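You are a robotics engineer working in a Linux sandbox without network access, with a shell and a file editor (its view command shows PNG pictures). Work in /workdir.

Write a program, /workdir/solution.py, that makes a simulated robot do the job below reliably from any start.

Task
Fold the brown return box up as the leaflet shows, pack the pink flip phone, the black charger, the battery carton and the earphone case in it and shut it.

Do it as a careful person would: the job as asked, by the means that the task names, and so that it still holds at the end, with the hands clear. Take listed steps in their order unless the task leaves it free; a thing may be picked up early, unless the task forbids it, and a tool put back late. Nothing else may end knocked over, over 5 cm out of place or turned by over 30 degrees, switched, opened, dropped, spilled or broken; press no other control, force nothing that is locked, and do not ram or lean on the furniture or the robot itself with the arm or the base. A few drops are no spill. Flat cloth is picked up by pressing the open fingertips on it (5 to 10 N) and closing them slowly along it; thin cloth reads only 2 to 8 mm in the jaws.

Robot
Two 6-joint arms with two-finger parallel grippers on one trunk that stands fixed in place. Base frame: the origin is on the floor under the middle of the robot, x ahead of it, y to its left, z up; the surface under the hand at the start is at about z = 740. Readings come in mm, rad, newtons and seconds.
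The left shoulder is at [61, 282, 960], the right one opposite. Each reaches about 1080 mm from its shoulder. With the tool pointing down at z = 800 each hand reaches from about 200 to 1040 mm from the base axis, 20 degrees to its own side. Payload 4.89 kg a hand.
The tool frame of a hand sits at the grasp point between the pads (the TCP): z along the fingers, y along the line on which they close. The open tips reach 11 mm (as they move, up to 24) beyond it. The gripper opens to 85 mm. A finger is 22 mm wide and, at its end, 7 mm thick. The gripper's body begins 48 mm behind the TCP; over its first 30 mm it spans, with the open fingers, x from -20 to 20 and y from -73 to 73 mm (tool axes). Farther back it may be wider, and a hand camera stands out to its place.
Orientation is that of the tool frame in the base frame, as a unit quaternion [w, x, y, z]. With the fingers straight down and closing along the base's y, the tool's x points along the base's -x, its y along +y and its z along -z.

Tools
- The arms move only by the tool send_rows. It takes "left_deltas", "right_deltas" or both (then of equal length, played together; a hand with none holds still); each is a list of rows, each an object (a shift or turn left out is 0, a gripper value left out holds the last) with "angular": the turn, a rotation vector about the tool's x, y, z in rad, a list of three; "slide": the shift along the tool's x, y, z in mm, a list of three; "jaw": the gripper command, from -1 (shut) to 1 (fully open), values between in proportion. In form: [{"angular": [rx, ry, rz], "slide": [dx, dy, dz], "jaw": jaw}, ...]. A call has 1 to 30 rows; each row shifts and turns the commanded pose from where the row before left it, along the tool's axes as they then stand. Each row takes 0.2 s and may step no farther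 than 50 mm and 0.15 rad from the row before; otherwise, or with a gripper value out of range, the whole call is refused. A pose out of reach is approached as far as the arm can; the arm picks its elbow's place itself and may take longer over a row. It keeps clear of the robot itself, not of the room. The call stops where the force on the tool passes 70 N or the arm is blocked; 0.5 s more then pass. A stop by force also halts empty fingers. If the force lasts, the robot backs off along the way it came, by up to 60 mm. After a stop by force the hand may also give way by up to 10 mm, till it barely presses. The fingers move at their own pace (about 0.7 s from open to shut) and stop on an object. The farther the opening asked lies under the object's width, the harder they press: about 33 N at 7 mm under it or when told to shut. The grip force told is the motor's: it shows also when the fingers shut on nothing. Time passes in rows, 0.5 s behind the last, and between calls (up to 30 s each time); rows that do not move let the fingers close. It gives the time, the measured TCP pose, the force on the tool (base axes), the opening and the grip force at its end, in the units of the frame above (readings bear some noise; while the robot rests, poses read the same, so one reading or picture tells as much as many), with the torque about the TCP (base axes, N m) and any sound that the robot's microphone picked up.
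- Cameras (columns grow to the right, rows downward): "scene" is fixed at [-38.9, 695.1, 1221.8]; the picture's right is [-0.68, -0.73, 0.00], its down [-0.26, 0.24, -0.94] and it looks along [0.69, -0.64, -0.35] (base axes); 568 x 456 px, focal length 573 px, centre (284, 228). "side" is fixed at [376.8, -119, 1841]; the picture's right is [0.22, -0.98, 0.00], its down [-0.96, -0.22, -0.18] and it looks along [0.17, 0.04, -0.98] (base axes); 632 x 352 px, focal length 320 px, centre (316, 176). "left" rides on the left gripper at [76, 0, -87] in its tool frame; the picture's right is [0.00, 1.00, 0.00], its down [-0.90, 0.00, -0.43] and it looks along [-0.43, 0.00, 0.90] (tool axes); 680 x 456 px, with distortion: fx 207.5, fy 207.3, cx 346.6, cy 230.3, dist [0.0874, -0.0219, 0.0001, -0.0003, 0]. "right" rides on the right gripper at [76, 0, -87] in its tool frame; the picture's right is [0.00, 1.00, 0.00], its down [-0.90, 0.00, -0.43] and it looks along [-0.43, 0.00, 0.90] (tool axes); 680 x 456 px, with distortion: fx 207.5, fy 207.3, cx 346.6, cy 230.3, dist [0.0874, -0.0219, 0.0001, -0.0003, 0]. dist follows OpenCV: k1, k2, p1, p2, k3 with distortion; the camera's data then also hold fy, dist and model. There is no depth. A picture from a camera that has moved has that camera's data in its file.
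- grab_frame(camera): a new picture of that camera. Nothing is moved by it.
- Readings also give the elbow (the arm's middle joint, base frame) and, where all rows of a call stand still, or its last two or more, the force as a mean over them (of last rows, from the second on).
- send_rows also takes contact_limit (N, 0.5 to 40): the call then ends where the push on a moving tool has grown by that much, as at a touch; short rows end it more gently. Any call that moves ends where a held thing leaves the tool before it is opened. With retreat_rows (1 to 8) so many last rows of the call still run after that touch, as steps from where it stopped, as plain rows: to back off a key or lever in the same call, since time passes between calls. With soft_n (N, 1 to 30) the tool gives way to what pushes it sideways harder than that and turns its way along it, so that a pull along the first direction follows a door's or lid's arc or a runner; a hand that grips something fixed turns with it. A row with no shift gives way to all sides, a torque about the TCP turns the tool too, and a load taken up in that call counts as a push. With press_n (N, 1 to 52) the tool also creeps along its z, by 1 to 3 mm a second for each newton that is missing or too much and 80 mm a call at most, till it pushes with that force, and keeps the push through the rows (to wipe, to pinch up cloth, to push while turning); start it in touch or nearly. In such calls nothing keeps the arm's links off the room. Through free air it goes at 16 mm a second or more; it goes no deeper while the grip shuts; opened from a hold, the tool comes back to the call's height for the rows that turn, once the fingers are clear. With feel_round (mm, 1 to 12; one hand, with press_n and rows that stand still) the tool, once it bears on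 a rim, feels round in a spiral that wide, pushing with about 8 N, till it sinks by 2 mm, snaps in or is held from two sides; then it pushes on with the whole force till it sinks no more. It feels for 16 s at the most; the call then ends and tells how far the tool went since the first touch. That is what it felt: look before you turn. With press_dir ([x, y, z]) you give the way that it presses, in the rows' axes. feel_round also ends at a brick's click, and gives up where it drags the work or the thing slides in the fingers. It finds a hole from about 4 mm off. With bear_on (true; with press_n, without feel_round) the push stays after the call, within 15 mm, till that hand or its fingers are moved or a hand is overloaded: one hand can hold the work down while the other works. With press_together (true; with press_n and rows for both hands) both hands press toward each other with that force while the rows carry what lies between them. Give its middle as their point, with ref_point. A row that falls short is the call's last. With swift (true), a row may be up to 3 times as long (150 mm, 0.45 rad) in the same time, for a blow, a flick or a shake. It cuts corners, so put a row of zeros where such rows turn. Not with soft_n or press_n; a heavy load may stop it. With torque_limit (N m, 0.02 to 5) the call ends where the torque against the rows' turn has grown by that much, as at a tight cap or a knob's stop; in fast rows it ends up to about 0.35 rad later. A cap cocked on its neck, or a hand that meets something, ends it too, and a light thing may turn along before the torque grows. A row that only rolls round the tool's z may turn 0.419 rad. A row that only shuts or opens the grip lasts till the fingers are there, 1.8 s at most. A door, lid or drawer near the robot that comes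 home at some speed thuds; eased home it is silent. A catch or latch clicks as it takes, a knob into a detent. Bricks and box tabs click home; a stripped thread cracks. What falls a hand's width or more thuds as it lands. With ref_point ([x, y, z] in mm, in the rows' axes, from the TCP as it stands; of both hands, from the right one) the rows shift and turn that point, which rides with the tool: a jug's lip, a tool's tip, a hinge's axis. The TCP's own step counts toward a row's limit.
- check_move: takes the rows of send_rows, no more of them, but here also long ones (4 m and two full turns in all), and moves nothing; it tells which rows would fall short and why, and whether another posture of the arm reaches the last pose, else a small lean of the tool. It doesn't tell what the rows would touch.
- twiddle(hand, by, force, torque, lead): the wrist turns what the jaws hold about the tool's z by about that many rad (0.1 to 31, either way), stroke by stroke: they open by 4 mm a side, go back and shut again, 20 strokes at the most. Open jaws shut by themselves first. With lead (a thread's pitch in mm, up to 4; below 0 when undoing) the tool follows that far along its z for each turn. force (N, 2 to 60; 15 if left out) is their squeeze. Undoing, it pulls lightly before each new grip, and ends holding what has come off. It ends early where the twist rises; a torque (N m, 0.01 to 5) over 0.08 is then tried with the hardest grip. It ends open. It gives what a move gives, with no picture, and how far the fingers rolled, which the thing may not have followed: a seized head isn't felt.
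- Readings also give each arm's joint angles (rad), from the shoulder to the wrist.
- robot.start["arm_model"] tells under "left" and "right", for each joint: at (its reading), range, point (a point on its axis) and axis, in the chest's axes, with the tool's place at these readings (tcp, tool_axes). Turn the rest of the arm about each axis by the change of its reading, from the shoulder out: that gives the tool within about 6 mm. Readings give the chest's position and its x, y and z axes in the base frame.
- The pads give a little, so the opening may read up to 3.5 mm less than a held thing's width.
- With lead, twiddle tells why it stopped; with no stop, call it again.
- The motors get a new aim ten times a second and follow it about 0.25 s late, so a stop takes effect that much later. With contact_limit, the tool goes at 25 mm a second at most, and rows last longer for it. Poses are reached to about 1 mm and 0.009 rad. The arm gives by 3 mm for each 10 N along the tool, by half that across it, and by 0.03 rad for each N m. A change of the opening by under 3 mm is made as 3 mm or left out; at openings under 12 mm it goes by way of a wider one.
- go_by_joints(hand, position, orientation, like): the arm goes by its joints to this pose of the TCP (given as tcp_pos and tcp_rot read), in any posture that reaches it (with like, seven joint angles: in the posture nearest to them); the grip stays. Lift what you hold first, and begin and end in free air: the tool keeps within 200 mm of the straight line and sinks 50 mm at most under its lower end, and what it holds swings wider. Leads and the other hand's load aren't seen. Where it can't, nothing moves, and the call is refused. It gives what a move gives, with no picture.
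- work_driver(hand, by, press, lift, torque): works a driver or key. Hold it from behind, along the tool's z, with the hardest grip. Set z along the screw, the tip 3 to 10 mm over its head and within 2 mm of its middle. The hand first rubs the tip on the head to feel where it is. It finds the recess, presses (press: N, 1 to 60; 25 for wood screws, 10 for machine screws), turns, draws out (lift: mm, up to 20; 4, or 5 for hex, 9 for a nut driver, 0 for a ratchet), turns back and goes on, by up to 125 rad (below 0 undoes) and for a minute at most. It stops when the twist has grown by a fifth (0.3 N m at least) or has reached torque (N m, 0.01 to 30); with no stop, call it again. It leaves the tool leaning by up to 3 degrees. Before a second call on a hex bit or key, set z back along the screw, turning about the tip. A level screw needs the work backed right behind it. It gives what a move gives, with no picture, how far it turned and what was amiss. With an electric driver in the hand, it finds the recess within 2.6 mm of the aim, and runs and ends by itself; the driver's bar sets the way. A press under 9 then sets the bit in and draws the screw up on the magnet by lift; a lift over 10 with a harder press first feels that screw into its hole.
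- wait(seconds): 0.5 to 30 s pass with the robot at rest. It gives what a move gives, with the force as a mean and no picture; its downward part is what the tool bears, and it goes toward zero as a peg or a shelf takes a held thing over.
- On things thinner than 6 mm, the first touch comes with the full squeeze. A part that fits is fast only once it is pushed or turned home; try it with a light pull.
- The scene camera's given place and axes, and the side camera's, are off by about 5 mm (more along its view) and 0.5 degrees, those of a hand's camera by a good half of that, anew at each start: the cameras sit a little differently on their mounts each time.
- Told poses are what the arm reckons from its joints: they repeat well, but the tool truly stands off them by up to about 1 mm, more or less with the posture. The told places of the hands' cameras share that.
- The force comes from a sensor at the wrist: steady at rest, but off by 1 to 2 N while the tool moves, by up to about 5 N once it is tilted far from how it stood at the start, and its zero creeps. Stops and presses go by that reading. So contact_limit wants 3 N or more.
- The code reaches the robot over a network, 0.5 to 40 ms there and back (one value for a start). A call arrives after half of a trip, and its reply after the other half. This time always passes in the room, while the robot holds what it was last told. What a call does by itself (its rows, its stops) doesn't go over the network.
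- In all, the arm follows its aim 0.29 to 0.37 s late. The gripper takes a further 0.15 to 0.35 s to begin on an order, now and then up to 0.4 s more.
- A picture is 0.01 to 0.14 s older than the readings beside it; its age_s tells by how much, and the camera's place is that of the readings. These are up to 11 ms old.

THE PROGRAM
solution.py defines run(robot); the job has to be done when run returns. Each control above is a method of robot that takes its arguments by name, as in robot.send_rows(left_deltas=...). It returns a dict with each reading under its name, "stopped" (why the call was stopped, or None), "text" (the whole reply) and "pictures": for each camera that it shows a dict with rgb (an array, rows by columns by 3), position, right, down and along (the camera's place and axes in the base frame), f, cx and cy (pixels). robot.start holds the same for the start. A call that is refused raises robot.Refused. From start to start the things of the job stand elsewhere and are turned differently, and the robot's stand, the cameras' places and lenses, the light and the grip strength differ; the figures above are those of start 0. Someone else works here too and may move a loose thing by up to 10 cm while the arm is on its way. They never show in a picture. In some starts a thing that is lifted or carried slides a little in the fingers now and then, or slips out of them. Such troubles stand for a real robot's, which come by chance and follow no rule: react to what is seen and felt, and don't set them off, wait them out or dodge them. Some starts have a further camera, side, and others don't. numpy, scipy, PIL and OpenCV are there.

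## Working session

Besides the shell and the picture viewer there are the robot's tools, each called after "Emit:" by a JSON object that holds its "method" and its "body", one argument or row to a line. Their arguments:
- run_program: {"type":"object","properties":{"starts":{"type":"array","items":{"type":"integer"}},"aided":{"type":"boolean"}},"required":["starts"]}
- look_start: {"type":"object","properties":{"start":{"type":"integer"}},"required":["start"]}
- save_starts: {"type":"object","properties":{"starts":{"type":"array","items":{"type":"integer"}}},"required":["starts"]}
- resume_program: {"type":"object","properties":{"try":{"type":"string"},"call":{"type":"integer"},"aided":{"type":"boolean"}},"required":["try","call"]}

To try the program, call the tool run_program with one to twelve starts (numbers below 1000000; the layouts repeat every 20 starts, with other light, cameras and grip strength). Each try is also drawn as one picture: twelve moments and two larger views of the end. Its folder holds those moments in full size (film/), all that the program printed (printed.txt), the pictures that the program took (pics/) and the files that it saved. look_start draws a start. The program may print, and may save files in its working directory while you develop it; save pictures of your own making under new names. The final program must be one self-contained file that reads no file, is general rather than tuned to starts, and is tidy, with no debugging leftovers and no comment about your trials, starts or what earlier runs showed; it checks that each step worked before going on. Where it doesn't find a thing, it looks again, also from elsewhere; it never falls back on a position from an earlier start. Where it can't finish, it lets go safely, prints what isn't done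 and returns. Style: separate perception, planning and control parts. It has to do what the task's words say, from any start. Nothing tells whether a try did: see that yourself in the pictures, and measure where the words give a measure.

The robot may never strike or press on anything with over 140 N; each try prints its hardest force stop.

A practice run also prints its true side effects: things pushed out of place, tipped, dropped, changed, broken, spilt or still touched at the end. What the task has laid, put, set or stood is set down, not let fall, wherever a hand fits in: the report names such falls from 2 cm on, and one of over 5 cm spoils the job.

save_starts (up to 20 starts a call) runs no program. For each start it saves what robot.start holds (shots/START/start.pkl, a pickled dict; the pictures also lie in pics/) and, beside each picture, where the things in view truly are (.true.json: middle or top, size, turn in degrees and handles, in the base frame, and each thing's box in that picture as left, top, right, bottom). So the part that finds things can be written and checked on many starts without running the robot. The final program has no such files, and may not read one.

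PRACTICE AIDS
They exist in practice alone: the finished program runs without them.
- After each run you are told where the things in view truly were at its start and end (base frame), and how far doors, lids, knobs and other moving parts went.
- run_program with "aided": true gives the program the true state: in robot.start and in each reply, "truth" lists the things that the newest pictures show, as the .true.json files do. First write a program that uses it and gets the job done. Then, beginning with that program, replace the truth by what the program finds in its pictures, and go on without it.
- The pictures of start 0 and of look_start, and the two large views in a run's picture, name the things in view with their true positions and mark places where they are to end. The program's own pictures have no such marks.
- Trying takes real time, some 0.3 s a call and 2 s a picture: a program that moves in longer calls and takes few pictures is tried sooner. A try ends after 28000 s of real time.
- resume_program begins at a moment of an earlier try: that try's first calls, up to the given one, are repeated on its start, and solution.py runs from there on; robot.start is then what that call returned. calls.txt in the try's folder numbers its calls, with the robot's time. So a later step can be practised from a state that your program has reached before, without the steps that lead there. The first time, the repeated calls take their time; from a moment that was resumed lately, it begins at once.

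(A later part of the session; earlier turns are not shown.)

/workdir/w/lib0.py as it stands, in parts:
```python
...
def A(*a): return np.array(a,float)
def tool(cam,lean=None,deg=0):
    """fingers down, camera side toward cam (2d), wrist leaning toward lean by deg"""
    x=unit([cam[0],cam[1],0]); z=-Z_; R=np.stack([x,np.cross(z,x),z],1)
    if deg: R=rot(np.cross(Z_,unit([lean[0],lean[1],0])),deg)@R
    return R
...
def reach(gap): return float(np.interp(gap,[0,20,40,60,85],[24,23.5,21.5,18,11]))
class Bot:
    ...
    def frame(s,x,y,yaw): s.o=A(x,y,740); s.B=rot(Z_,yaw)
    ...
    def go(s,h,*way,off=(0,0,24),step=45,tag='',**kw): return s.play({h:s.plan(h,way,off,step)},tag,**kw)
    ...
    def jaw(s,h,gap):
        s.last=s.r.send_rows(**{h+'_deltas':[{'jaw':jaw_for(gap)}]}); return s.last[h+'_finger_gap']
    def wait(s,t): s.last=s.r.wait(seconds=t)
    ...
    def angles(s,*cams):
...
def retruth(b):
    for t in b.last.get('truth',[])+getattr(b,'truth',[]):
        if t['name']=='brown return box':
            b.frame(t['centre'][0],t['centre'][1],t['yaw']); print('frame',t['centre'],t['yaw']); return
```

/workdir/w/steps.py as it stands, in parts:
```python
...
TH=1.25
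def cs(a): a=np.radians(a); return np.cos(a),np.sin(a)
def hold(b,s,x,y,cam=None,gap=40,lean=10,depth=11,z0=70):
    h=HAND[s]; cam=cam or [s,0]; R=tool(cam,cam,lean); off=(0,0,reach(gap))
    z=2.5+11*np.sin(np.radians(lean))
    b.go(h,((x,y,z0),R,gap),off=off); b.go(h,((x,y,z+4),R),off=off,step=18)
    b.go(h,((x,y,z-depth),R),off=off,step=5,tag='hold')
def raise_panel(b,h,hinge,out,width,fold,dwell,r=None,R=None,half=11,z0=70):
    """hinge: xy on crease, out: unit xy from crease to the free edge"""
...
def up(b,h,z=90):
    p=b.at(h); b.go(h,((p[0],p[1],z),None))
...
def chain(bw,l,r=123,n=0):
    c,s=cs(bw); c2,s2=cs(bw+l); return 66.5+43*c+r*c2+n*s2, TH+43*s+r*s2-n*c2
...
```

Emit:
{"method": "run_program", "body": {
  "starts": [21,22,23,24,25,26],
  "aided": true
}}

```text
start 21: the program ran to its end; ended at 89 s after 27 calls; force stops 0; side effects: bx is still touched; picture: runs/027_start21/film.png
truly, at the start (base frame, mm): brown return box middle [549.0, 109.0, 741.0], turned -122.0 degrees; pink flip phone middle [424.0, 374.0, 749.0], turned 105.0 degrees; brown return box inside top [551.0, 108.0, 743.0], turned -122.0 degrees; black charger middle [706.0, 249.0, 751.0], turned 33.0 degrees; battery carton middle [513.0, -171.0, 748.0], turned 10.0 degrees; earphone case middle [651.0, -158.0, 750.0], turned 99.0 degrees; brown return box right back ear middle [564.0, -34.0, 741.0], turned to 0.0 degrees (shut 90.0, open 0.0); brown return box right lid wing middle [642.0, -71.0, 741.0], turned to 0.0 degrees (shut 90.0, open 0.0); brown return box left front ear middle [532.0, 252.0, 741.0], turned to -0.0 degrees (shut 90.0, open 0.0); brown return box right side middle [489.0, 13.0, 741.0], turned to 0.0 degrees (shut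 90.0, open 0.0); brown return box back wall middle [624.0, 62.0, 741.0], turned to -0.0 degrees (shut 90.0, open 0.0); brown return box lid middle [694.0, 18.0, 741.0], turned to -0.0 degrees (shut 90.0, open 0.0); brown return box left side middle [609.0, 205.0, 741.0], turned to 0.0 degrees (shut 90.0, open 0.0); brown return box inner wall middle [432.0, 181.0, 741.0], turned to 0.0 degrees (shut 90.0, open 0.0); brown return box wall top middle [453.0, 169.0, 741.0], turned to -0.0 degrees (shut 90.0, open 0.0); brown return box right front ear middle [413.0, 61.0, 741.0], turned to -0.0 degrees (shut 90.0, open 0.0)
truly, at the end (base frame, mm): brown return box middle [550.0, 109.0, 741.0], turned -122.0 degrees; pink flip phone middle [424.0, 374.0, 749.0], turned 105.0 degrees; brown return box inside top [551.0, 108.0, 743.0], turned -122.0 degrees; black charger middle [706.0, 249.0, 751.0], turned 33.0 degrees; battery carton middle [513.0, -171.0, 748.0], turned 10.0 degrees; earphone case middle [651.0, -158.0, 750.0], turned 99.0 degrees; brown return box right side middle [490.0, 13.0, 741.0], turned to 0.0 degrees (shut 90.0, open 0.0); brown return box left side middle [598.0, 186.0, 763.0], turned to 90.7 degrees (shut 90.0, open 0.0); brown return box back wall middle [625.0, 62.0, 741.0], turned to 0.0 degrees (shut 90.0, open 0.0); brown return box front wall middle [475.0, 156.0, 742.0], turned to 0.0 degrees (shut 90.0, open 0.0); brown return box right back ear middle [564.0, -33.0, 742.0], turned to 0.0 degrees (shut 90.0, open 0.0); brown return box left back ear middle [676.0, 151.0, 763.0], turned to -27.3 degrees (shut 90.0, open 0.0); brown return box right front ear middle [413.0, 61.0, 742.0], turned to -0.0 degrees (shut 90.0, open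 0.0); brown return box left front ear middle [531.0, 243.0, 763.0], turned to -27.3 degrees (shut 90.0, open 0.0); brown return box wall top middle [454.0, 169.0, 742.0], turned to -0.0 degrees (shut 90.0, open 0.0); brown return box inner wall middle [433.0, 182.0, 742.0], turned to -0.0 degrees (shut 90.0, open 0.0)
truly, parts that move: brown return box right back ear turns from 90 (shut) to 0 (open) degrees: 0 at the start, 0 to 0 on the way, 0 at the end; brown return box right lid wing turns from 90 (shut) to 0 (open) degrees: 0 at the start, 0 to 0 on the way, 0 at the end; brown return box left front ear turns from 90 (shut) to 0 (open) degrees: -0 at the start, -50.9 to -0 on the way, -27.3 at the end; brown return box right side turns from 90 (shut) to 0 (open) degrees: 0 at the start, 0 to 0 on the way, 0 at the end; brown return box back wall turns from 90 (shut) to 0 (open) degrees: -0 at the start, -0 to -0 on the way, 0 at the end; brown return box lid turns from 90 (shut) to 0 (open) degrees: -0 at the start, -0 to -0 on the way, -0 at the end; brown return box left side turns from 90 (shut) to 0 (open) degrees: 0 at the start, 0 to 152 on the way, 90.7 at the end; brown return box inner wall turns from 90 (shut) to 0 (open) degrees: 0 at the start, 0 to 0 on the way, -0 at the end
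frame [549.0, 109.0, 741.0] -122.0
got 141.3 aim 151.0 [-7.9 -1.4 10.5]
got 147.4 aim 158.0 [-7.6 -3.  14.2]
  ANG 24.1 lbe=-44 lfe=-44 ls=151 (array([0.8, 0.5, 1. ]), -122.0, 0)
  ANG 26.5 lbe=-20 lfe=-20 ls=81 (array([0.8, 0.5, 1. ]), -122.0, 0)
  ANG 30.2 lbe=-33 lfe=-33 ls=148 (array([0., 0., 1.]), -122.0, 0)
[-8.8 -2.9 10.1]
  ANG 35.7 lbe=-49 lfe=-49 ls=152 (array([-0.5,  0.8,  1. ]), -122.0, 0)
[-6.6 -1.7  7. ]
  ANG 37.3 lbe=-24 lfe=-24 ls=89 (array([-0.5,  0.8,  1. ]), -122.0, 0)
  ANG 40.9 lbe=-36 lfe=-36 ls=149 (array([-0.5,  0.8,  1. ]), -122.0, 0)
[-8.7 -1.8  9.4]
  ANG 66.5 lbe=-51 lfe=-51 ls=152 (array([-0.5,  0.8,  1. ]), -122.0, 0)
[-6.6 -0.4  6.2]
  ANG 68.0 lbe=-27 lfe=-27 ls=91 (array([-0.5,  0.8,  1. ]), -122.0, 0)
  ANG 88.6 lbe=-27 lfe=-27 ls=91 (array([-0.5,  0.8,  1. ]), -122.0, 0)

start 22: the program ran to its end; ended at 88 s after 27 calls; force stops 0; side effects: bx is still touched; picture: runs/027_start22/film.png
truly, at the start (base frame, mm): brown return box middle [643.0, -77.0, 741.0], turned -105.0 degrees; pink flip phone middle [764.0, 265.0, 749.0], turned 132.0 degrees; brown return box inside top [644.0, -78.0, 743.0], turned -105.0 degrees; black charger middle [699.0, 158.0, 751.0], turned 164.0 degrees; battery carton middle [586.0, -261.0, 748.0], turned 131.0 degrees; earphone case middle [667.0, -282.0, 750.0], turned -67.0 degrees; brown return box right front ear middle [526.0, -163.0, 741.0], turned to -0.0 degrees (shut 90.0, open 0.0); brown return box right side middle [613.0, -187.0, 741.0], turned to 0.0 degrees (shut 90.0, open 0.0); brown return box right back ear middle [697.0, -209.0, 741.0], turned to 0.0 degrees (shut 90.0, open 0.0); brown return box left front ear middle [585.0, 55.0, 741.0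], turned to -0.0 degrees (shut 90.0, open 0.0); brown return box front wall middle [557.0, -54.0, 741.0], turned to -0.0 degrees (shut 90.0, open 0.0); brown return box wall top middle [533.0, -48.0, 741.0], turned to -0.0 degrees (shut 90.0, open 0.0); brown return box left side middle [672.0, 32.0, 741.0], turned to 0.0 degrees (shut 90.0, open 0.0); brown return box inner wall middle [510.0, -41.0, 741.0], turned to 0.0 degrees (shut 90.0, open 0.0); brown return box right lid wing middle [783.0, -222.0, 741.0], turned to 0.0 degrees (shut 90.0, open 0.0); brown return box back wall middle [728.0, -101.0, 741.0], turned to -0.0 degrees (shut 90.0, open 0.0)
truly, at the end (base frame, mm): brown return box middle [644.0, -78.0, 741.0], turned -105.0 degrees; pink flip phone middle [764.0, 265.0, 749.0], turned 132.0 degrees; brown return box inside top [645.0, -78.0, 743.0], turned -105.0 degrees; black charger middle [699.0, 158.0, 751.0], turned 164.0 degrees; battery carton middle [586.0, -261.0, 748.0], turned 131.0 degrees; earphone case middle [667.0, -282.0, 750.0], turned -67.0 degrees; brown return box right side middle [614.0, -187.0, 741.0], turned to 0.0 degrees (shut 90.0, open 0.0); brown return box left side middle [668.0, 11.0, 763.0], turned to 89.0 degrees (shut 90.0, open 0.0); brown return box back wall middle [729.0, -101.0, 741.0], turned to 0.0 degrees (shut 90.0, open 0.0); brown return box front wall middle [559.0, -54.0, 742.0], turned to 0.0 degrees (shut 90.0, open 0.0); brown return box right back ear middle [699.0, -210.0, 742.0], turned to 0.0 degrees (shut 90.0, open 0.0); brown return box right front ear middle [527.0, -163.0, 742.0], turned to -0.0 degrees (shut 90.0, open 0.0); brown return box left front ear middle [585.0, 44.0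, 763.0], turned to -20.7 degrees (shut 90.0, open 0.0); brown return box left back ear middle [753.0, -3.0, 763.0], turned to -20.7 degrees (shut 90.0, open 0.0); brown return box wall top middle [535.0, -48.0, 742.0], turned to -0.0 degrees (shut 90.0, open 0.0); brown return box inner wall middle [511.0, -41.0, 742.0], turned to -0.0 degrees (shut 90.0, open 0.0)
truly, parts that move: brown return box right front ear turns from 90 (shut) to 0 (open) degrees: -0 at the start, -0 to -0 on the way, -0 at the end; brown return box right side turns from 90 (shut) to 0 (open) degrees: 0 at the start, 0 to 0 on the way, 0 at the end; brown return box right back ear turns from 90 (shut) to 0 (open) degrees: 0 at the start, 0 to 0 on the way, 0 at the end; brown return box left front ear turns from 90 (shut) to 0 (open) degrees: -0 at the start, -41.3 to -0 on the way, -20.7 at the end; brown return box front wall turns from 90 (shut) to 0 (open) degrees: -0 at the start, -0 to -0 on the way, 0 at the end; brown return box wall top turns from 90 (shut) to 0 (open) degrees: -0 at the start, -0 to -0 on the way, -0 at the end; brown return box left side turns from 90 (shut) to 0 (open) degrees: 0 at the start, 0 to 149.5 on the way, 89 at the end; brown return box inner wall turns from 90 (shut) to 0 (open) degrees: 0 at the start, 0 to 0 on the way, -0 at the end
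frame [643.0, -77.0, 741.0] -105.0
got 141.5 aim 151.0 [-7.  -3.7 11.9]
got 147.8 aim 158.0 [-9.1 -4.4 14.4]
  ANG 24.4 lbe=-38 lfe=-38 ls=150 (array([1. , 0.3, 1. ]), -105.0, 0)
  ANG 25.9 lbe=-16 lfe=-16 ls=80 (array([1. , 0.3, 1. ]), -105.0, 0)
  ANG 29.6 lbe=-27 lfe=-27 ls=146 (array([1. , 0.3, 1. ]), -105.0, 0)
[-8.6 -1.6 11.5]
  ANG 35.1 lbe=-38 lfe=-38 ls=149 (array([1. , 0.3, 1. ]), -105.0, 0)
[-5.7 -1.  10.2]
  ANG 36.6 lbe=-17 lfe=-17 ls=87 (array([1. , 0.3, 1. ]), -105.0, 0)
  ANG 40.2 lbe=-28 lfe=-28 ls=147 (array([1. , 0.3, 1. ]), -105.0, 0)
[-8.  -3.2 11.4]
  ANG 65.8 lbe=-41 lfe=-41 ls=150 (array([1. , 0.3, 1. ]), -105.0, 0)
[-6.1 -0.2  8.8]
  ANG 67.3 lbe=-21 lfe=-21 ls=89 (array([1. , 0.3, 1. ]), -105.0, 0)
  ANG 87.9 lbe=-21 lfe=-21 ls=89 (array([0.7, 1.2, 1. ]), -105.0, 0)

start 23: the program ran to its end; ended at 86 s after 27 calls; force stops 0; side effects: bx is still touched; picture: runs/027_start23/film.png
truly, at the start (base frame, mm): brown return box middle [593.0, -94.0, 741.0], turned -78.0 degrees; pink flip phone middle [503.0, 123.0, 749.0], turned 143.0 degrees; brown return box inside top [594.0, -94.0, 743.0], turned -78.0 degrees; black charger middle [689.0, 173.0, 751.0], turned 68.0 degrees; battery carton middle [494.0, -314.0, 748.0], turned -58.0 degrees; earphone case middle [646.0, -293.0, 750.0], turned -115.0 degrees; brown return box right side middle [615.0, -205.0, 741.0], turned to 0.0 degrees (shut 90.0, open 0.0); brown return box right front ear middle [527.0, -223.0, 741.0], turned to -0.0 degrees (shut 90.0, open 0.0); brown return box left back ear middle [656.0, 34.0, 741.0], turned to 0.0 degrees (shut 90.0, open 0.0); brown return box right back ear middle [701.0, -187.0, 741.0], turned to 0.0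 degrees (shut 90.0, open 0.0); brown return box left lid wing middle [743.0, 41.0, 741.0], turned to 0.0 degrees (shut 90.0, open 0.0); brown return box left side middle [570.0, 17.0, 741.0], turned to 0.0 degrees (shut 90.0, open 0.0); brown return box right lid wing middle [784.0, -160.0, 741.0], turned to 0.0 degrees (shut 90.0, open 0.0); brown return box left front ear middle [482.0, -2.0, 741.0], turned to -0.0 degrees (shut 90.0, open 0.0); leaflet middle [994.0, 151.0, 873.0], turned -90.0 degrees; brown return box back wall middle [679.0, -77.0, 741.0], turned to -0.0 degrees (shut 90.0, open 0.0)
truly, at the end (base frame, mm): brown return box middle [595.0, -95.0, 741.0], turned -79.0 degrees; pink flip phone middle [503.0, 123.0, 749.0], turned 143.0 degrees; brown return box inside top [596.0, -95.0, 743.0], turned -79.0 degrees; black charger middle [689.0, 173.0, 751.0], turned 68.0 degrees; battery carton middle [494.0, -314.0, 748.0], turned -58.0 degrees; earphone case middle [646.0, -293.0, 750.0], turned -115.0 degrees; brown return box right side middle [617.0, -206.0, 742.0], turned to 0.0 degrees (shut 90.0, open 0.0); brown return box left side middle [577.0, -5.0, 763.0], turned to 89.2 degrees (shut 90.0, open 0.0); brown return box back wall middle [681.0, -78.0, 741.0], turned to 0.0 degrees (shut 90.0, open 0.0); brown return box front wall middle [508.0, -113.0, 742.0], turned to 0.0 degrees (shut 90.0, open 0.0); brown return box right back ear middle [703.0, -189.0, 742.0], turned to 0.0 degrees (shut 90.0, open 0.0); brown return box right front ear middle [529.0, -224.0, 742.0], turned to 0.0 degrees (shut 90.0, open 0.0); brown return box left front ear middle [488.0, -14.0, 763.0], turned to -20.7 degrees (shut 90.0, open 0.0); brown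 return box left back ear middle [659.0, 20.0, 763.0], turned to -20.7 degrees (shut 90.0, open 0.0); brown return box wall top middle [484.0, -118.0, 742.0], turned to -0.0 degrees (shut 90.0, open 0.0); brown return box inner wall middle [460.0, -123.0, 742.0], turned to -0.0 degrees (shut 90.0, open 0.0)
truly, parts that move: brown return box right side turns from 90 (shut) to 0 (open) degrees: 0 at the start, 0 to 0 on the way, 0 at the end; brown return box right front ear turns from 90 (shut) to 0 (open) degrees: -0 at the start, -0 to -0 on the way, 0 at the end; brown return box left back ear turns from 90 (shut) to 0 (open) degrees: 0 at the start, -40.9 to 0 on the way, -20.7 at the end; brown return box right back ear turns from 90 (shut) to 0 (open) degrees: 0 at the start, 0 to 0 on the way, 0 at the end; brown return box left lid wing turns from 90 (shut) to 0 (open) degrees: 0 at the start, 0 to 0 on the way, 0 at the end; brown return box left side turns from 90 (shut) to 0 (open) degrees: 0 at the start, 0 to 149.4 on the way, 89.2 at the end; brown return box right lid wing turns from 90 (shut) to 0 (open) degrees: 0 at the start, 0 to 0 on the way, 0 at the end; brown return box left front ear turns from 90 (shut) to 0 (open) degrees: -0 at the start, -41 to -0 on the way, -20.7 at the end
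frame [593.0, -94.0, 741.0] -78.0
got 143.0 aim 151.0 [-8.6 -1.6 10.5]
got 149.0 aim 158.0 [-9.4 -3.2 12.8]
  ANG 22.9 lbe=-36 lfe=-36 ls=149 (array([2.2, 0.6, 1. ]), -79.0, 0)
  ANG 24.3 lbe=-14 lfe=-14 ls=79 (array([2.2, 0.6, 1. ]), -79.0, 0)
  ANG 27.7 lbe=-26 lfe=-26 ls=146 (array([2.2, 0.6, 1. ]), -79.0, 0)
[-9.5 -2.3 11.5]
  ANG 33.2 lbe=-39 lfe=-39 ls=149 (array([2.2, 0.6, 1. ]), -79.0, 0)
[-6.1 -1.6  8.7]
  ANG 34.6 lbe=-18 lfe=-18 ls=87 (array([2.2, 0.6, 1. ]), -79.0, 0)
  ANG 38.0 lbe=-29 lfe=-29 ls=147 (array([2.2, 0.6, 1. ]), -79.0, 0)
[-9.  -2.3 10.2]
  ANG 63.5 lbe=-41 lfe=-41 ls=149 (array([2.4, 1.5, 1. ]), -79.0, 0)
[-6.2 -0.6  7.2]
  ANG 65.7 lbe=-21 lfe=-21 ls=89 (array([2.4, 1.5, 1. ]), -79.0, 0)
  ANG 86.2 lbe=-21 lfe=-21 ls=89 (array([1.4, 1.7, 1. ]), -79.0, 0)

start 24: the program ran to its end; ended at 86 s after 27 calls; force stops 0; side effects: bx is still touched; picture: runs/027_start24/film.png
truly, at the start (base frame, mm): brown return box middle [573.0, 24.0, 741.0], turned -96.0 degrees; pink flip phone middle [640.0, 222.0, 749.0], turned -145.0 degrees; brown return box inside top [574.0, 24.0, 743.0], turned -96.0 degrees; black charger middle [512.0, 358.0, 751.0], turned -141.0 degrees; battery carton middle [521.0, -263.0, 748.0], turned 43.0 degrees; earphone case middle [741.0, -177.0, 750.0], turned -84.0 degrees; brown return box right side middle [560.0, -89.0, 741.0], turned to 0.0 degrees (shut 90.0, open 0.0); brown return box left front ear middle [495.0, 146.0, 741.0], turned to -0.0 degrees (shut 90.0, open 0.0); brown return box left side middle [585.0, 136.0, 741.0], turned to 0.0 degrees (shut 90.0, open 0.0); brown return box right front ear middle [471.0, -79.0, 741.0], turned to -0.0 degrees (shut 90.0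, open 0.0); brown return box right back ear middle [648.0, -98.0, 741.0], turned to 0.0 degrees (shut 90.0, open 0.0); brown return box left back ear middle [672.0, 127.0, 741.0], turned to 0.0 degrees (shut 90.0, open 0.0); brown return box front wall middle [485.0, 33.0, 741.0], turned to -0.0 degrees (shut 90.0, open 0.0); brown return box back wall middle [660.0, 14.0, 741.0], turned to -0.0 degrees (shut 90.0, open 0.0); brown return box wall top middle [460.0, 36.0, 741.0], turned to -0.0 degrees (shut 90.0, open 0.0); brown return box right lid wing middle [735.0, -97.0, 741.0], turned to 0.0 degrees (shut 90.0, open 0.0)
truly, at the end (base frame, mm): brown return box middle [574.0, 24.0, 741.0], turned -96.0 degrees; pink flip phone middle [640.0, 222.0, 749.0], turned -145.0 degrees; brown return box inside top [575.0, 24.0, 743.0], turned -96.0 degrees; black charger middle [512.0, 358.0, 751.0], turned -141.0 degrees; battery carton middle [521.0, -263.0, 748.0], turned 43.0 degrees; earphone case middle [741.0, -177.0, 750.0], turned -84.0 degrees; brown return box right side middle [562.0, -89.0, 741.0], turned to 0.0 degrees (shut 90.0, open 0.0); brown return box left side middle [583.0, 115.0, 763.0], turned to 90.2 degrees (shut 90.0, open 0.0); brown return box back wall middle [661.0, 14.0, 741.0], turned to 0.0 degrees (shut 90.0, open 0.0); brown return box front wall middle [486.0, 33.0, 742.0], turned to 0.0 degrees (shut 90.0, open 0.0); brown return box right back ear middle [649.0, -98.0, 742.0], turned to 0.0 degrees (shut 90.0, open 0.0); brown return box left front ear middle [497.0, 136.0, 763.0], turned to -25.5 degrees (shut 90.0, open 0.0); brown return box right front ear middle [472.0, -79.0, 742.0], turned to -0.0 degrees (shut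 90.0, open 0.0); brown return box left back ear middle [669.0, 116.0, 763.0], turned to -25.5 degrees (shut 90.0, open 0.0); brown return box wall top middle [461.0, 36.0, 742.0], turned to -0.0 degrees (shut 90.0, open 0.0); brown return box inner wall middle [437.0, 38.0, 742.0], turned to -0.0 degrees (shut 90.0, open 0.0)
truly, parts that move: brown return box right side turns from 90 (shut) to 0 (open) degrees: 0 at the start, 0 to 0 on the way, 0 at the end; brown return box left front ear turns from 90 (shut) to 0 (open) degrees: -0 at the start, -49.7 to -0 on the way, -25.5 at the end; brown return box left side turns from 90 (shut) to 0 (open) degrees: 0 at the start, 0 to 152.3 on the way, 90.2 at the end; brown return box right front ear turns from 90 (shut) to 0 (open) degrees: -0 at the start, -0 to -0 on the way, -0 at the end; brown return box right back ear turns from 90 (shut) to 0 (open) degrees: 0 at the start, 0 to 0 on the way, 0 at the end; brown return box left back ear turns from 90 (shut) to 0 (open) degrees: 0 at the start, -49.6 to 0 on the way, -25.5 at the end; brown return box front wall turns from 90 (shut) to 0 (open) degrees: -0 at the start, -0 to -0 on the way, 0 at the end; brown return box back wall turns from 90 (shut) to 0 (open) degrees: -0 at the start, -0 to -0 on the way, 0 at the end
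frame [573.0, 24.0, 741.0] -96.0
got 142.6 aim 151.0 [-8.2 -2.1 11.3]
got 148.7 aim 158.0 [-8.7 -2.5 14.2]
  ANG 22.9 lbe=-48 lfe=-49 ls=152 (array([1. , 0.1, 1. ]), -96.0, 0)
  ANG 24.3 lbe=-22 lfe=-22 ls=81 (array([1. , 0.1, 1. ]), -96.0, 0)
  ANG 27.7 lbe=-34 lfe=-34 ls=148 (array([1. , 0.1, 1. ]), -96.0, 0)
[-7.8 -2.1  9.7]
  ANG 33.2 lbe=-48 lfe=-48 ls=151 (array([1. , 0.1, 1. ]), -96.0, 0)
[-5.1 -1.4  6.6]
  ANG 34.7 lbe=-23 lfe=-23 ls=88 (array([1. , 0.1, 1. ]), -96.0, 0)
  ANG 38.1 lbe=-35 lfe=-36 ls=149 (array([1. , 0.1, 1. ]), -96.0, 0)
[-7.4 -2.1 10.1]
  ANG 63.6 lbe=-50 lfe=-50 ls=152 (array([1. , 0.1, 1. ]), -96.0, 0)
[-5.2 -0.3  6. ]
  ANG 65.1 lbe=-26 lfe=-26 ls=90 (array([1. , 0.1, 1. ]), -96.0, 0)
  ANG 85.6 lbe=-26 lfe=-26 ls=90 (array([-0.1,  1. ,  1. ]), -96.0, 0)

start 25: the program ran to its end; ended at 87 s after 27 calls; force stops 0; side effects: bx is still touched; picture: runs/027_start25/film.png
truly, at the start (base frame, mm): brown return box middle [597.0, 1.0, 741.0], turned -104.0 degrees; pink flip phone middle [461.0, 195.0, 749.0], turned 25.0 degrees; brown return box inside top [599.0, 1.0, 743.0], turned -104.0 degrees; black charger middle [729.0, 246.0, 751.0], turned 93.0 degrees; battery carton middle [575.0, -186.0, 748.0], turned -7.0 degrees; earphone case middle [562.0, -277.0, 750.0], turned -102.0 degrees; brown return box right back ear middle [654.0, -130.0, 741.0], turned to 0.0 degrees (shut 90.0, open 0.0); brown return box right lid wing middle [740.0, -141.0, 741.0], turned to 0.0 degrees (shut 90.0, open 0.0); brown return box right side middle [569.0, -109.0, 741.0], turned to 0.0 degrees (shut 90.0, open 0.0); brown return box right front ear middle [482.0, -86.0, 741.0], turned to -0.0 degrees (shut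 90.0, open 0.0); brown return box back wall middle [682.0, -21.0, 741.0], turned to -0.0 degrees (shut 90.0, open 0.0); brown return box lid middle [763.0, -41.0, 741.0], turned to -0.0 degrees (shut 90.0, open 0.0); brown return box left side middle [625.0, 111.0, 741.0], turned to 0.0 degrees (shut 90.0, open 0.0); leaflet middle [932.0, 243.0, 873.0], turned -86.0 degrees; brown return box left front ear middle [537.0, 133.0, 741.0], turned to -0.0 degrees (shut 90.0, open 0.0); brown return box left back ear middle [709.0, 89.0, 741.0], turned to 0.0 degrees (shut 90.0, open 0.0)
truly, at the end (base frame, mm): brown return box middle [598.0, 1.0, 741.0], turned -104.0 degrees; pink flip phone middle [461.0, 195.0, 749.0], turned 25.0 degrees; brown return box inside top [600.0, 0.0, 743.0], turned -104.0 degrees; black charger middle [729.0, 246.0, 751.0], turned 93.0 degrees; battery carton middle [575.0, -186.0, 748.0], turned -7.0 degrees; earphone case middle [562.0, -277.0, 750.0], turned -102.0 degrees; brown return box right side middle [570.0, -109.0, 741.0], turned to 0.0 degrees (shut 90.0, open 0.0); brown return box left side middle [621.0, 89.0, 763.0], turned to 91.3 degrees (shut 90.0, open 0.0); brown return box back wall middle [684.0, -21.0, 741.0], turned to 0.0 degrees (shut 90.0, open 0.0); brown return box front wall middle [513.0, 22.0, 742.0], turned to 0.0 degrees (shut 90.0, open 0.0); brown return box right back ear middle [655.0, -130.0, 742.0], turned to 0.0 degrees (shut 90.0, open 0.0); brown return box left front ear middle [540.0, 123.0, 763.0], turned to -28.9 degrees (shut 90.0, open 0.0); brown return box left back ear middle [706.0, 79.0, 763.0], turned to -28.9 degrees (shut 90.0, open 0.0); brown return box right front ear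 middle [483.0, -87.0, 742.0], turned to -0.0 degrees (shut 90.0, open 0.0); brown return box wall top middle [489.0, 29.0, 742.0], turned to -0.0 degrees (shut 90.0, open 0.0); brown return box inner wall middle [465.0, 35.0, 742.0], turned to -0.0 degrees (shut 90.0, open 0.0)
truly, parts that move: brown return box right back ear turns from 90 (shut) to 0 (open) degrees: 0 at the start, 0 to 0 on the way, 0 at the end; brown return box right lid wing turns from 90 (shut) to 0 (open) degrees: 0 at the start, 0 to 0 on the way, 0 at the end; brown return box right side turns from 90 (shut) to 0 (open) degrees: 0 at the start, 0 to 0 on the way, 0 at the end; brown return box right front ear turns from 90 (shut) to 0 (open) degrees: -0 at the start, -0 to -0 on the way, -0 at the end; brown return box back wall turns from 90 (shut) to 0 (open) degrees: -0 at the start, -0 to -0 on the way, 0 at the end; brown return box lid turns from 90 (shut) to 0 (open) degrees: -0 at the start, -0 to -0 on the way, -0 at the end; brown return box left side turns from 90 (shut) to 0 (open) degrees: 0 at the start, 0 to 152.8 on the way, 91.3 at the end; brown return box left front ear turns from 90 (shut) to 0 (open) degrees: -0 at the start, -53.4 to -0 on the way, -28.9 at the end
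frame [597.0, 1.0, 741.0] -104.0
got 142.7 aim 151.0 [-9.1 -3.9 11.2]
got 148.7 aim 158.0 [-8.7 -4.2 13.2]
  ANG 22.8 lbe=-44 lfe=-44 ls=151 (array([1. , 0.2, 1. ]), -104.0, 0)
  ANG 24.3 lbe=-19 lfe=-19 ls=81 (array([1. , 0.2, 1. ]), -104.0, 0)
  ANG 27.8 lbe=-32 lfe=-32 ls=148 (array([1. , 0.2, 1. ]), -104.0, 0)
[-9.  -3.2  9.4]
  ANG 33.3 lbe=-46 lfe=-46 ls=151 (array([1. , 0.2, 1. ]), -104.0, 0)
[-6.8 -1.8  6.5]
  ANG 35.6 lbe=-22 lfe=-22 ls=88 (array([0.7, 1.2, 1. ]), -104.0, 0)
  ANG 39.1 lbe=-36 lfe=-36 ls=149 (array([0.7, 1.2, 1. ]), -104.0, 0)
[-8.9 -3.5 10. ]
  ANG 64.7 lbe=-53 lfe=-53 ls=153 (array([0.7, 1.2, 1. ]), -104.0, 0)
[-5.7 -0.7  5.9]
  ANG 66.1 lbe=-29 lfe=-29 ls=91 (array([0.7, 1.2, 1. ]), -104.0, 0)
  ANG 86.6 lbe=-29 lfe=-29 ls=91 (array([-0.2,  1. ,  1. ]), -104.0, 0)

start 26: the program ran to its end; ended at 88 s after 27 calls; force stops 0; side effects: bx is still touched; picture: runs/027_start26/film.png
truly, at the start (base frame, mm): brown return box middle [645.0, -116.0, 741.0], turned -99.0 degrees; pink flip phone middle [612.0, 159.0, 749.0], turned 157.0 degrees; brown return box inside top [647.0, -116.0, 743.0], turned -99.0 degrees; black charger middle [772.0, 90.0, 751.0], turned -33.0 degrees; battery carton middle [680.0, -430.0, 748.0], turned 76.0 degrees; earphone case middle [506.0, -365.0, 750.0], turned -121.0 degrees; brown return box right back ear middle [714.0, -241.0, 741.0], turned to 0.0 degrees (shut 90.0, open 0.0); brown return box left front ear middle [574.0, 10.0, 741.0], turned to -0.0 degrees (shut 90.0, open 0.0); brown return box left side middle [663.0, -4.0, 741.0], turned to 0.0 degrees (shut 90.0, open 0.0); brown return box right side middle [628.0, -227.0, 741.0], turned to 0.0 degrees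 (shut 90.0, open 0.0); brown return box right lid wing middle [801.0, -245.0, 741.0], turned to 0.0 degrees (shut 90.0, open 0.0); brown return box left back ear middle [750.0, -18.0, 741.0], turned to 0.0 degrees (shut 90.0, open 0.0); brown return box right front ear middle [538.0, -213.0, 741.0], turned to -0.0 degrees (shut 90.0, open 0.0); brown return box front wall middle [558.0, -102.0, 741.0], turned to -0.0 degrees (shut 90.0, open 0.0); brown return box wall top middle [534.0, -98.0, 741.0], turned to -0.0 degrees (shut 90.0, open 0.0); brown return box back wall middle [733.0, -129.0, 741.0], turned to -0.0 degrees (shut 90.0, open 0.0)
truly, at the end (base frame, mm): brown return box middle [647.0, -117.0, 741.0], turned -99.0 degrees; pink flip phone middle [612.0, 159.0, 749.0], turned 157.0 degrees; brown return box inside top [649.0, -117.0, 743.0], turned -99.0 degrees; black charger middle [772.0, 90.0, 751.0], turned -33.0 degrees; battery carton middle [680.0, -430.0, 748.0], turned 76.0 degrees; earphone case middle [506.0, -365.0, 750.0], turned -121.0 degrees; brown return box right side middle [629.0, -228.0, 741.0], turned to 0.0 degrees (shut 90.0, open 0.0); brown return box left side middle [661.0, -26.0, 763.0], turned to 89.5 degrees (shut 90.0, open 0.0); brown return box front wall middle [560.0, -103.0, 742.0], turned to 0.0 degrees (shut 90.0, open 0.0); brown return box back wall middle [734.0, -131.0, 741.0], turned to 0.0 degrees (shut 90.0, open 0.0); brown return box right back ear middle [715.0, -242.0, 742.0], turned to 0.0 degrees (shut 90.0, open 0.0); brown return box right front ear middle [540.0, -214.0, 742.0], turned to -0.0 degrees (shut 90.0, open 0.0); brown return box left front ear middle [576.0, -2.0, 763.0], turned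 to -22.6 degrees (shut 90.0, open 0.0); brown return box left back ear middle [748.0, -31.0, 763.0], turned to -22.6 degrees (shut 90.0, open 0.0); brown return box wall top middle [535.0, -99.0, 742.0], turned to -0.0 degrees (shut 90.0, open 0.0); brown return box inner wall middle [511.0, -95.0, 742.0], turned to -0.0 degrees (shut 90.0, open 0.0)
truly, parts that move: brown return box right back ear turns from 90 (shut) to 0 (open) degrees: 0 at the start, 0 to 0 on the way, 0 at the end; brown return box left front ear turns from 90 (shut) to 0 (open) degrees: -0 at the start, -43.6 to -0 on the way, -22.6 at the end; brown return box left side turns from 90 (shut) to 0 (open) degrees: 0 at the start, 0 to 150.1 on the way, 89.5 at the end; brown return box right side turns from 90 (shut) to 0 (open) degrees: 0 at the start, 0 to 0 on the way, 0 at the end; brown return box right lid wing turns from 90 (shut) to 0 (open) degrees: 0 at the start, 0 to 0 on the way, 0 at the end; brown return box left back ear turns from 90 (shut) to 0 (open) degrees: 0 at the start, -43.5 to 0 on the way, -22.6 at the end; brown return box right front ear turns from 90 (shut) to 0 (open) degrees: -0 at the start, -0 to -0 on the way, -0 at the end; brown return box front wall turns from 90 (shut) to 0 (open) degrees: -0 at the start, -0 to -0 on the way, 0 at the end
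frame [645.0, -116.0, 741.0] -99.0
got 142.1 aim 151.0 [-7.2 -3.  10.5]
got 148.1 aim 158.0 [-6.8 -4.4 12.3]
  ANG 23.6 lbe=-39 lfe=-39 ls=150 (array([0.8, 1.1, 1. ]), -99.0, 0)
  ANG 25.1 lbe=-16 lfe=-16 ls=81 (array([0.8, 1.1, 1. ]), -99.0, 0)
  ANG 28.7 lbe=-29 lfe=-29 ls=147 (array([0.8, 1.1, 1. ]), -99.0, 0)
[-7.6 -1.3  8.5]
  ANG 34.2 lbe=-40 lfe=-40 ls=149 (array([0.8, 1.1, 1. ]), -99.0, 0)
[-5.9 -0.2  6.6]
  ANG 35.8 lbe=-18 lfe=-18 ls=87 (array([0.8, 1.1, 1. ]), -99.0, 0)
  ANG 39.6 lbe=-30 lfe=-30 ls=147 (array([0.8, 1.1, 1. ]), -99.0, 0)
[-8.4 -1.2  8.8]
  ANG 65.1 lbe=-44 lfe=-44 ls=150 (array([0.7, 2.1, 1. ]), -99.0, 0)
[-5.5  0.2  6.1]
  ANG 67.6 lbe=-23 lfe=-23 ls=90 (array([0.7, 2.1, 1. ]), -99.0, 0)
  ANG 88.1 lbe=-23 lfe=-23 ls=90 (array([0.7, 2.1, 1. ]), -99.0, 0)
```

```bash
cd /workdir; cat >> w/steps.py <<'EOF'
def pinch_front(b,x=-55,lean=35):
    R=tool([-1,0],[-1,0],lean); off=(0,0,24)
    b.go('left',((x-20,-63,85),R,30),off=off); b.go('left',((x,-63,34),R),step=15,off=off); b.jaw('left',0); b.go('left',((x,-63,34),R),off=off,tag='pinch')
def unpinch(b,x=-55):
    b.jaw('left',28); b.go('left',((x-45,-66,70),None),((x-70,-110,90),None),step=20)
def flap_tip(bw,l,f,n=0):
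    y,z=chain(bw,l); c,s=cs(bw+l+f); return y+34.5*c+n*s,z+34.5*s-n*c
def back_finger(b,way,x=15,step=12,tag='r2'):
    """way: (y,z,lean,gap) of the front finger's outer tip edge"""
    pts=[]
    for y,z,lam,g in way:
        R=tool([1,0],[0,1],lam); pts.append((A(x,y,z)-R@A(0,g/2+7,reach(g)),R,g))
    b.go('right',*pts,off=(0,0,0),step=step,tag=tag); b.angles()
def behind(bw,l,f=50,lam=10):
    yc,zc=chain(bw,l,123,TH); yt,zt=flap_tip(bw,l,f,TH); z=max(zc-14,3)
    k=np.tan(np.radians(lam-9))
    return max(yc-k*(zc-z),yt-k*(zt-z)),z,lam,0
def on_lid(bw,l,S,lam,g): return (*chain(bw,l,S,TH),lam,g)
def raise_back(b):
    y,z,_,_=behind(0,0)
    back_finger(b,[(y+15,70,10,0)],step=40); back_finger(b,[(y+15,12,10,0)],step=18)
    for seg in([(0,0),(4,3),(8,7),(13,12)],[(20,17),(28,22),(36,26)],[(48,30),(60,32),(70,33)]):
        back_finger(b,[behind(*a) for a in seg])
    back_finger(b,[on_lid(80,33,108,12,0),on_lid(92,33,105,12,0)]); b.wait(3)
    back_finger(b,[on_lid(70,25,108,12,0),(190,125,5,0),(205,115,5,0)],step=25)
def shut(b):
    back_finger(b,[behind(*a) for a in((50,16),(60,21),(70,27))])
    back_finger(b,[on_lid(80,34,105,14,20),on_lid(90,42,95,18,45),on_lid(91,50,85,23,66)])
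    back_finger(b,[on_lid(91,54,78,25,66),on_lid(91,58,74,27,66)],step=6)
    unpinch(b); b.angles()
    def both(th):
        y,z=chain(90,90-th,70,TH); d=A(68.2-y,z-38); return y,z,np.degrees(np.arctan2(d[1],d[0])),66
    back_finger(b,[both(27),both(22)],step=6)
    R=tool([0,-1],[0,-1],10); off=(-11,0,24.2)
    def push(f,th=22):
        y,z=flap_tip(90,90-th,f,TH); z1=max(z-12,49); return ((-15,y+(z-z1)*0.176,z1),R,0)
    b.go('left',((-15,-105,80),R,0),((-15,-88,66),R,0),off=off,step=25); b.angles()
    b.go('left',*[push(f) for f in(45,55,65,75)],off=off,step=6,tag='tuck'); b.angles()
    b.go('left',*[push(f) for f in(85,93,100)],off=off,step=5,tag='tuck'); b.angles()
    for th in(18,14,10): back_finger(b,[both(th)],step=4)
    b.go('left',((-15,-75,55),R,0),((-60,-120,100),R,0),off=off,step=15); b.angles()
    for th in(6,3,0,-2,-4): back_finger(b,[both(th)],step=4)
    b.wait(5); b.angles()
    y,z,lam,g=both(0); back_finger(b,[(y+3,z+3,lam,g),(y+6,z+60,lam,g)],step=10)
EOF
cat > w/e14.py <<'EOF'
def run(robot):
    b=Bot(robot); b.frame(633.6,-101,-83); b.v=False
    b.both([((-150,172,120),tool([-1,0]),0)],[((35,172,120),tool([1,0],[1,0],10),40)])
    hold(b,1,35,172)
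    raise_panel(b,'left',(-87.5,185),(-1,0),35,156,5)
    b.angles('left')
    up(b,'right'); b.go('right',((150,172,90),tool([1,0]),0))
    hold(b,-1,-35,172)
    raise_panel(b,'right',(87.5,185),(1,0),35,156,5)
    b.angles('right')
    up(b,'left'); hold(b,-1,-35,150,cam=[-1,-1],lean=20)
    b.go('right',((30,275,90),tool([0,1]),0))
    raise_panel(b,'right',(15,232.5),(0,1),34.5,96,0)
    b.angles('right','side'); retruth(b)
    up(b,'left'); b.v=True
    pinch_front(b)
    b.go('left',((-55,-63-60,34),None),step=15); b.angles('side','left'); retruth(b)
    raise_back(b); b.angles('side','scene'); retruth(b)
    shut(b)
    b.angles('side','scene'); b.wait(10); b.angles('side','left','right'); b.wait(30); b.angles('side','left','right')
EOF
cat w/lib0.py w/steps.py w/e14.py > solution.py
```

```text
(no output)
```

Emit:
{"method": "resume_program", "body": {
  "try": "021_start9",
  "call": 114,
  "aided": true
}}

```text
start 9: the program ran to its end; ended at 387 s after 94 calls; force stops 0; side effects: none; picture: runs/028_start9/film.png
truly, at the start (base frame, mm): brown return box middle [629.0, -100.0, 741.0], turned -83.0 degrees; pink flip phone middle [537.0, 185.0, 749.0], turned -157.0 degrees; brown return box inside top [631.0, -100.0, 743.0], turned -83.0 degrees; black charger middle [765.0, 135.0, 751.0], turned -138.0 degrees; battery carton middle [707.0, -326.0, 748.0], turned -56.0 degrees; earphone case middle [620.0, -394.0, 750.0], turned -144.0 degrees; brown return box left back ear middle [702.0, 23.0, 741.0], turned to 0.0 degrees (shut 90.0, open 0.0); brown return box left lid wing middle [788.0, 24.0, 741.0], turned to 0.0 degrees (shut 90.0, open 0.0); brown return box left side middle [615.0, 12.0, 741.0],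 turned to 0.0 degrees (shut 90.0, open 0.0); brown return box right front ear middle [554.0, -224.0, 741.0], turned to -0.0 degrees (shut 90.0, open 0.0); brown return box right side middle [644.0, -213.0, 741.0], turned to 0.0 degrees (shut 90.0, open 0.0); brown return box left front ear middle [525.0, 0.0, 741.0], turned to -0.0 degrees (shut 90.0, open 0.0); leaflet middle [1037.0, 152.0, 873.0], turned -89.0 degrees; brown return box back wall middle [717.0, -89.0, 741.0], turned to -0.0 degrees (shut 90.0, open 0.0); blue charging lead middle [756.0, 485.0, 742.0]; brown return box right back ear middle [731.0, -201.0, 741.0], turned to 0.0 degrees (shut 90.0, open 0.0)
truly, at the end (base frame, mm): brown return box middle [572.0, -103.0, 742.0], turned -85.0 degrees; pink flip phone middle [537.0, 185.0, 749.0], turned -157.0 degrees; brown return box inside top [573.0, -103.0, 743.0], turned -85.0 degrees; black charger middle [765.0, 135.0, 751.0], turned -138.0 degrees; battery carton middle [707.0, -326.0, 748.0], turned -56.0 degrees; earphone case middle [620.0, -394.0, 750.0], turned -144.0 degrees; brown return box right back ear middle [640.0, -164.0, 763.0], turned to 90.6 degrees (shut 90.0, open 0.0); brown return box wall top middle [508.0, -108.0, 785.0], turned to 90.3 degrees (shut 90.0, open 0.0); brown return box back wall middle [660.0, -95.0, 741.0], turned to -0.0 degrees (shut 90.0, open 0.0); brown return box right side middle [580.0, -194.0, 763.0], turned to 89.9 degrees (shut 90.0, open 0.0); brown return box left back ear middle [628.0, -30.0, 763.0], turned to 91.4 degrees (shut 90.0, open 0.0); brown return box front wall middle [505.0, -109.0, 763.0], turned to 89.3 degrees (shut 90.0, open 0.0); brown return box inner wall middle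 [512.0, -108.0, 763.0], turned to 88.7 degrees (shut 90.0, open 0.0); brown return box lid middle [729.0, -89.0, 780.0], turned to 39.2 degrees (shut 90.0, open 0.0); brown return box right lid wing middle [728.0, -176.0, 795.0], turned to 91.4 degrees (shut 90.0, open 0.0); brown return box right front ear middle [514.0, -173.0, 763.0], turned to 89.5 degrees (shut 90.0, open 0.0)
truly, parts that move: brown return box left back ear turns from 90 (shut) to 0 (open) degrees: 0 at the start, 0 to 91.5 on the way, 91.4 at the end; brown return box left lid wing turns from 90 (shut) to 0 (open) degrees: 0 at the start, 0 to 156 on the way, 89.4 at the end; brown return box left side turns from 90 (shut) to 0 (open) degrees: 0 at the start, 0 to 89.7 on the way, 89.7 at the end; brown return box right front ear turns from 90 (shut) to 0 (open) degrees: -0 at the start, -0 to 89.5 on the way, 89.5 at the end; brown return box right side turns from 90 (shut) to 0 (open) degrees: 0 at the start, 0 to 89.9 on the way, 89.9 at the end; brown return box left front ear turns from 90 (shut) to 0 (open) degrees: -0 at the start, -0 to 89.6 on the way, 89.5 at the end; brown return box back wall turns from 90 (shut) to 0 (open) degrees: -0 at the start, -0.2 to 6.8 on the way, -0 at the end; brown return box right back ear turns from 90 (shut) to 0 (open) degrees: 0 at the start, 0 to 90.6 on the way, 90.6 at the end
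]), -85.0, 0)
  ANG 324.4 fw=89 lbe=91 lfe=90 ls=90 l=39 rbe=91 rlw=91 rs=90 wt=90 (array([0., 0., 2.]), -85.0, 0)
tuck l [-14.7 -77.9  50.2] e [0.3 0.1 0.4] F [-0.3  0.6 -0.1] g 0.0
  ANG 326.7 fw=89 lbe=91 lfe=90 ls=90 l=39 rbe=91 rlw=91 rs=90 wt=90 (array([0., 0., 2.]), -85.0, 0)
tuck l [-14.6 -65.4  47.4] e [ 0.4 -0.1  0.1] F [-0.4  0.3  0.5] g 0.0
  ANG 328.2 fw=89 lbe=91 lfe=90 ls=90 l=39 rbe=91 rlw=91 rs=90 wt=90 (array([0., 0., 2.]), -85.0, 0)
r2 r [15.7 33.1 43.6] e [ 0.9 -0.9 -0.7] F [-0.3  0.8 -0.3] g 66.0
  ANG 329.1 fw=89 lbe=91 lfe=90 ls=90 l=39 rbe=91 rlw=91 rs=90 wt=90 (array([0., 0., 2.]), -85.0, 0)
r2 r [15.4 33.  41.7] e [ 0.6 -1.  -0.2] F [-0.3  0.6  0.4] g 66.0
  ANG 330.0 fw=89 lbe=91 lfe=90 ls=90 l=39 rbe=91 rlw=91 rs=90 wt=90 (array([0., 0., 2.]), -85.0, 0)
r2 r [15.8 33.9 39. ] e [ 1.  -0.4 -0.5] F [-0.5  0.9  0.6] g 66.0
  ANG 330.9 fw=89 lbe=91 lfe=90 ls=90 l=39 rbe=91 rlw=91 rs=90 wt=90 (array([0., 0., 2.]), -85.0, 0)
  ANG 333.2 fw=89 lbe=91 lfe=90 ls=90 l=39 rbe=91 rlw=91 rs=90 wt=90 (array([0., 0., 2.]), -85.0, 0)
r2 r [15.1 34.2 36.6] e [ 0.3 -0.4 -0.5] F [-0.6  1.   0. ] g 66.0
  ANG 334.1 fw=89 lbe=91 lfe=90 ls=90 l=39 rbe=91 rlw=91 rs=90 wt=90 (array([0., 0., 2.]), -85.0, 0)
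r2 r [15.6 34.1 35.6] e [ 0.7 -0.9  0.2] F [-0.6  0.9  0.1] g 66.0
  ANG 335.0 fw=89 lbe=91 lfe=90 ls=90 l=39 rbe=91 rlw=91 rs=90 wt=90 (array([0., 0., 2.]), -85.0, 0)
r2 r [15.7 35.  33.2] e [ 0.7 -0.4 -0.5] F [-0.8  1.   0. ] g 66.0
  ANG 335.9 fw=89 lbe=91 lfe=90 ls=90 l=39 rbe=91 rlw=91 rs=90 wt=90 (array([0., 0., 2.]), -85.0, 0)
r2 r [15.5 35.2 32.2] e [ 0.6 -0.6 -0.4] F [-0.4  0.6 -0.1] g 66.0
  ANG 336.8 fw=89 lbe=91 lfe=90 ls=90 l=39 rbe=91 rlw=91 rs=90 wt=90 (array([0., 0., 2.]), -85.0, 0)
r2 r [15.6 35.3 31.5] e [ 0.7 -1.   0. ] F [-0.1  1.   0.2] g 66.0
  ANG 337.7 fw=89 lbe=91 lfe=90 ls=90 l=39 rbe=91 rlw=91 rs=90 wt=90 (array([0., 0., 2.]), -85.0, 0)
  ANG 343.3 fw=89 lbe=91 lfe=90 ls=90 l=39 rbe=91 rlw=91 rs=90 wt=90 (array([0., 0., 2.]), -85.0, 0)
r2 r [16.3 40.4 93.3] e [ 1.4 -1.1 -0.4] F [-0.2  1.1  0. ] g 66.0
  ANG 345.4 fw=89 lbe=91 lfe=90 ls=90 l=39 rbe=91 rlw=91 rs=90 wt=90 (array([0., 0., 2.]), -85.0, 0)
  ANG 345.4 fw=89 lbe=91 lfe=90 llw=89 ls=90 l=39 rbe=91 rlw=91 rs=90 wt=90 (array([0., 0., 2.]), -85.0, 0)
  ANG 356.0 fw=89 iw=89 lbe=91 lfe=90 llw=89 ls=90 l=39 rbe=91 rfe=90 rlw=91 rs=90 wt=90 (array([0., 0., 2.]), -85.0, 0)
  ANG 386.7 fw=89 iw=89 lbe=91 l=39 rbe=91 rfe=90 rlw=91 rs=90 wt=90 (array([0., 0., 2.]), -85.0, 0)
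```

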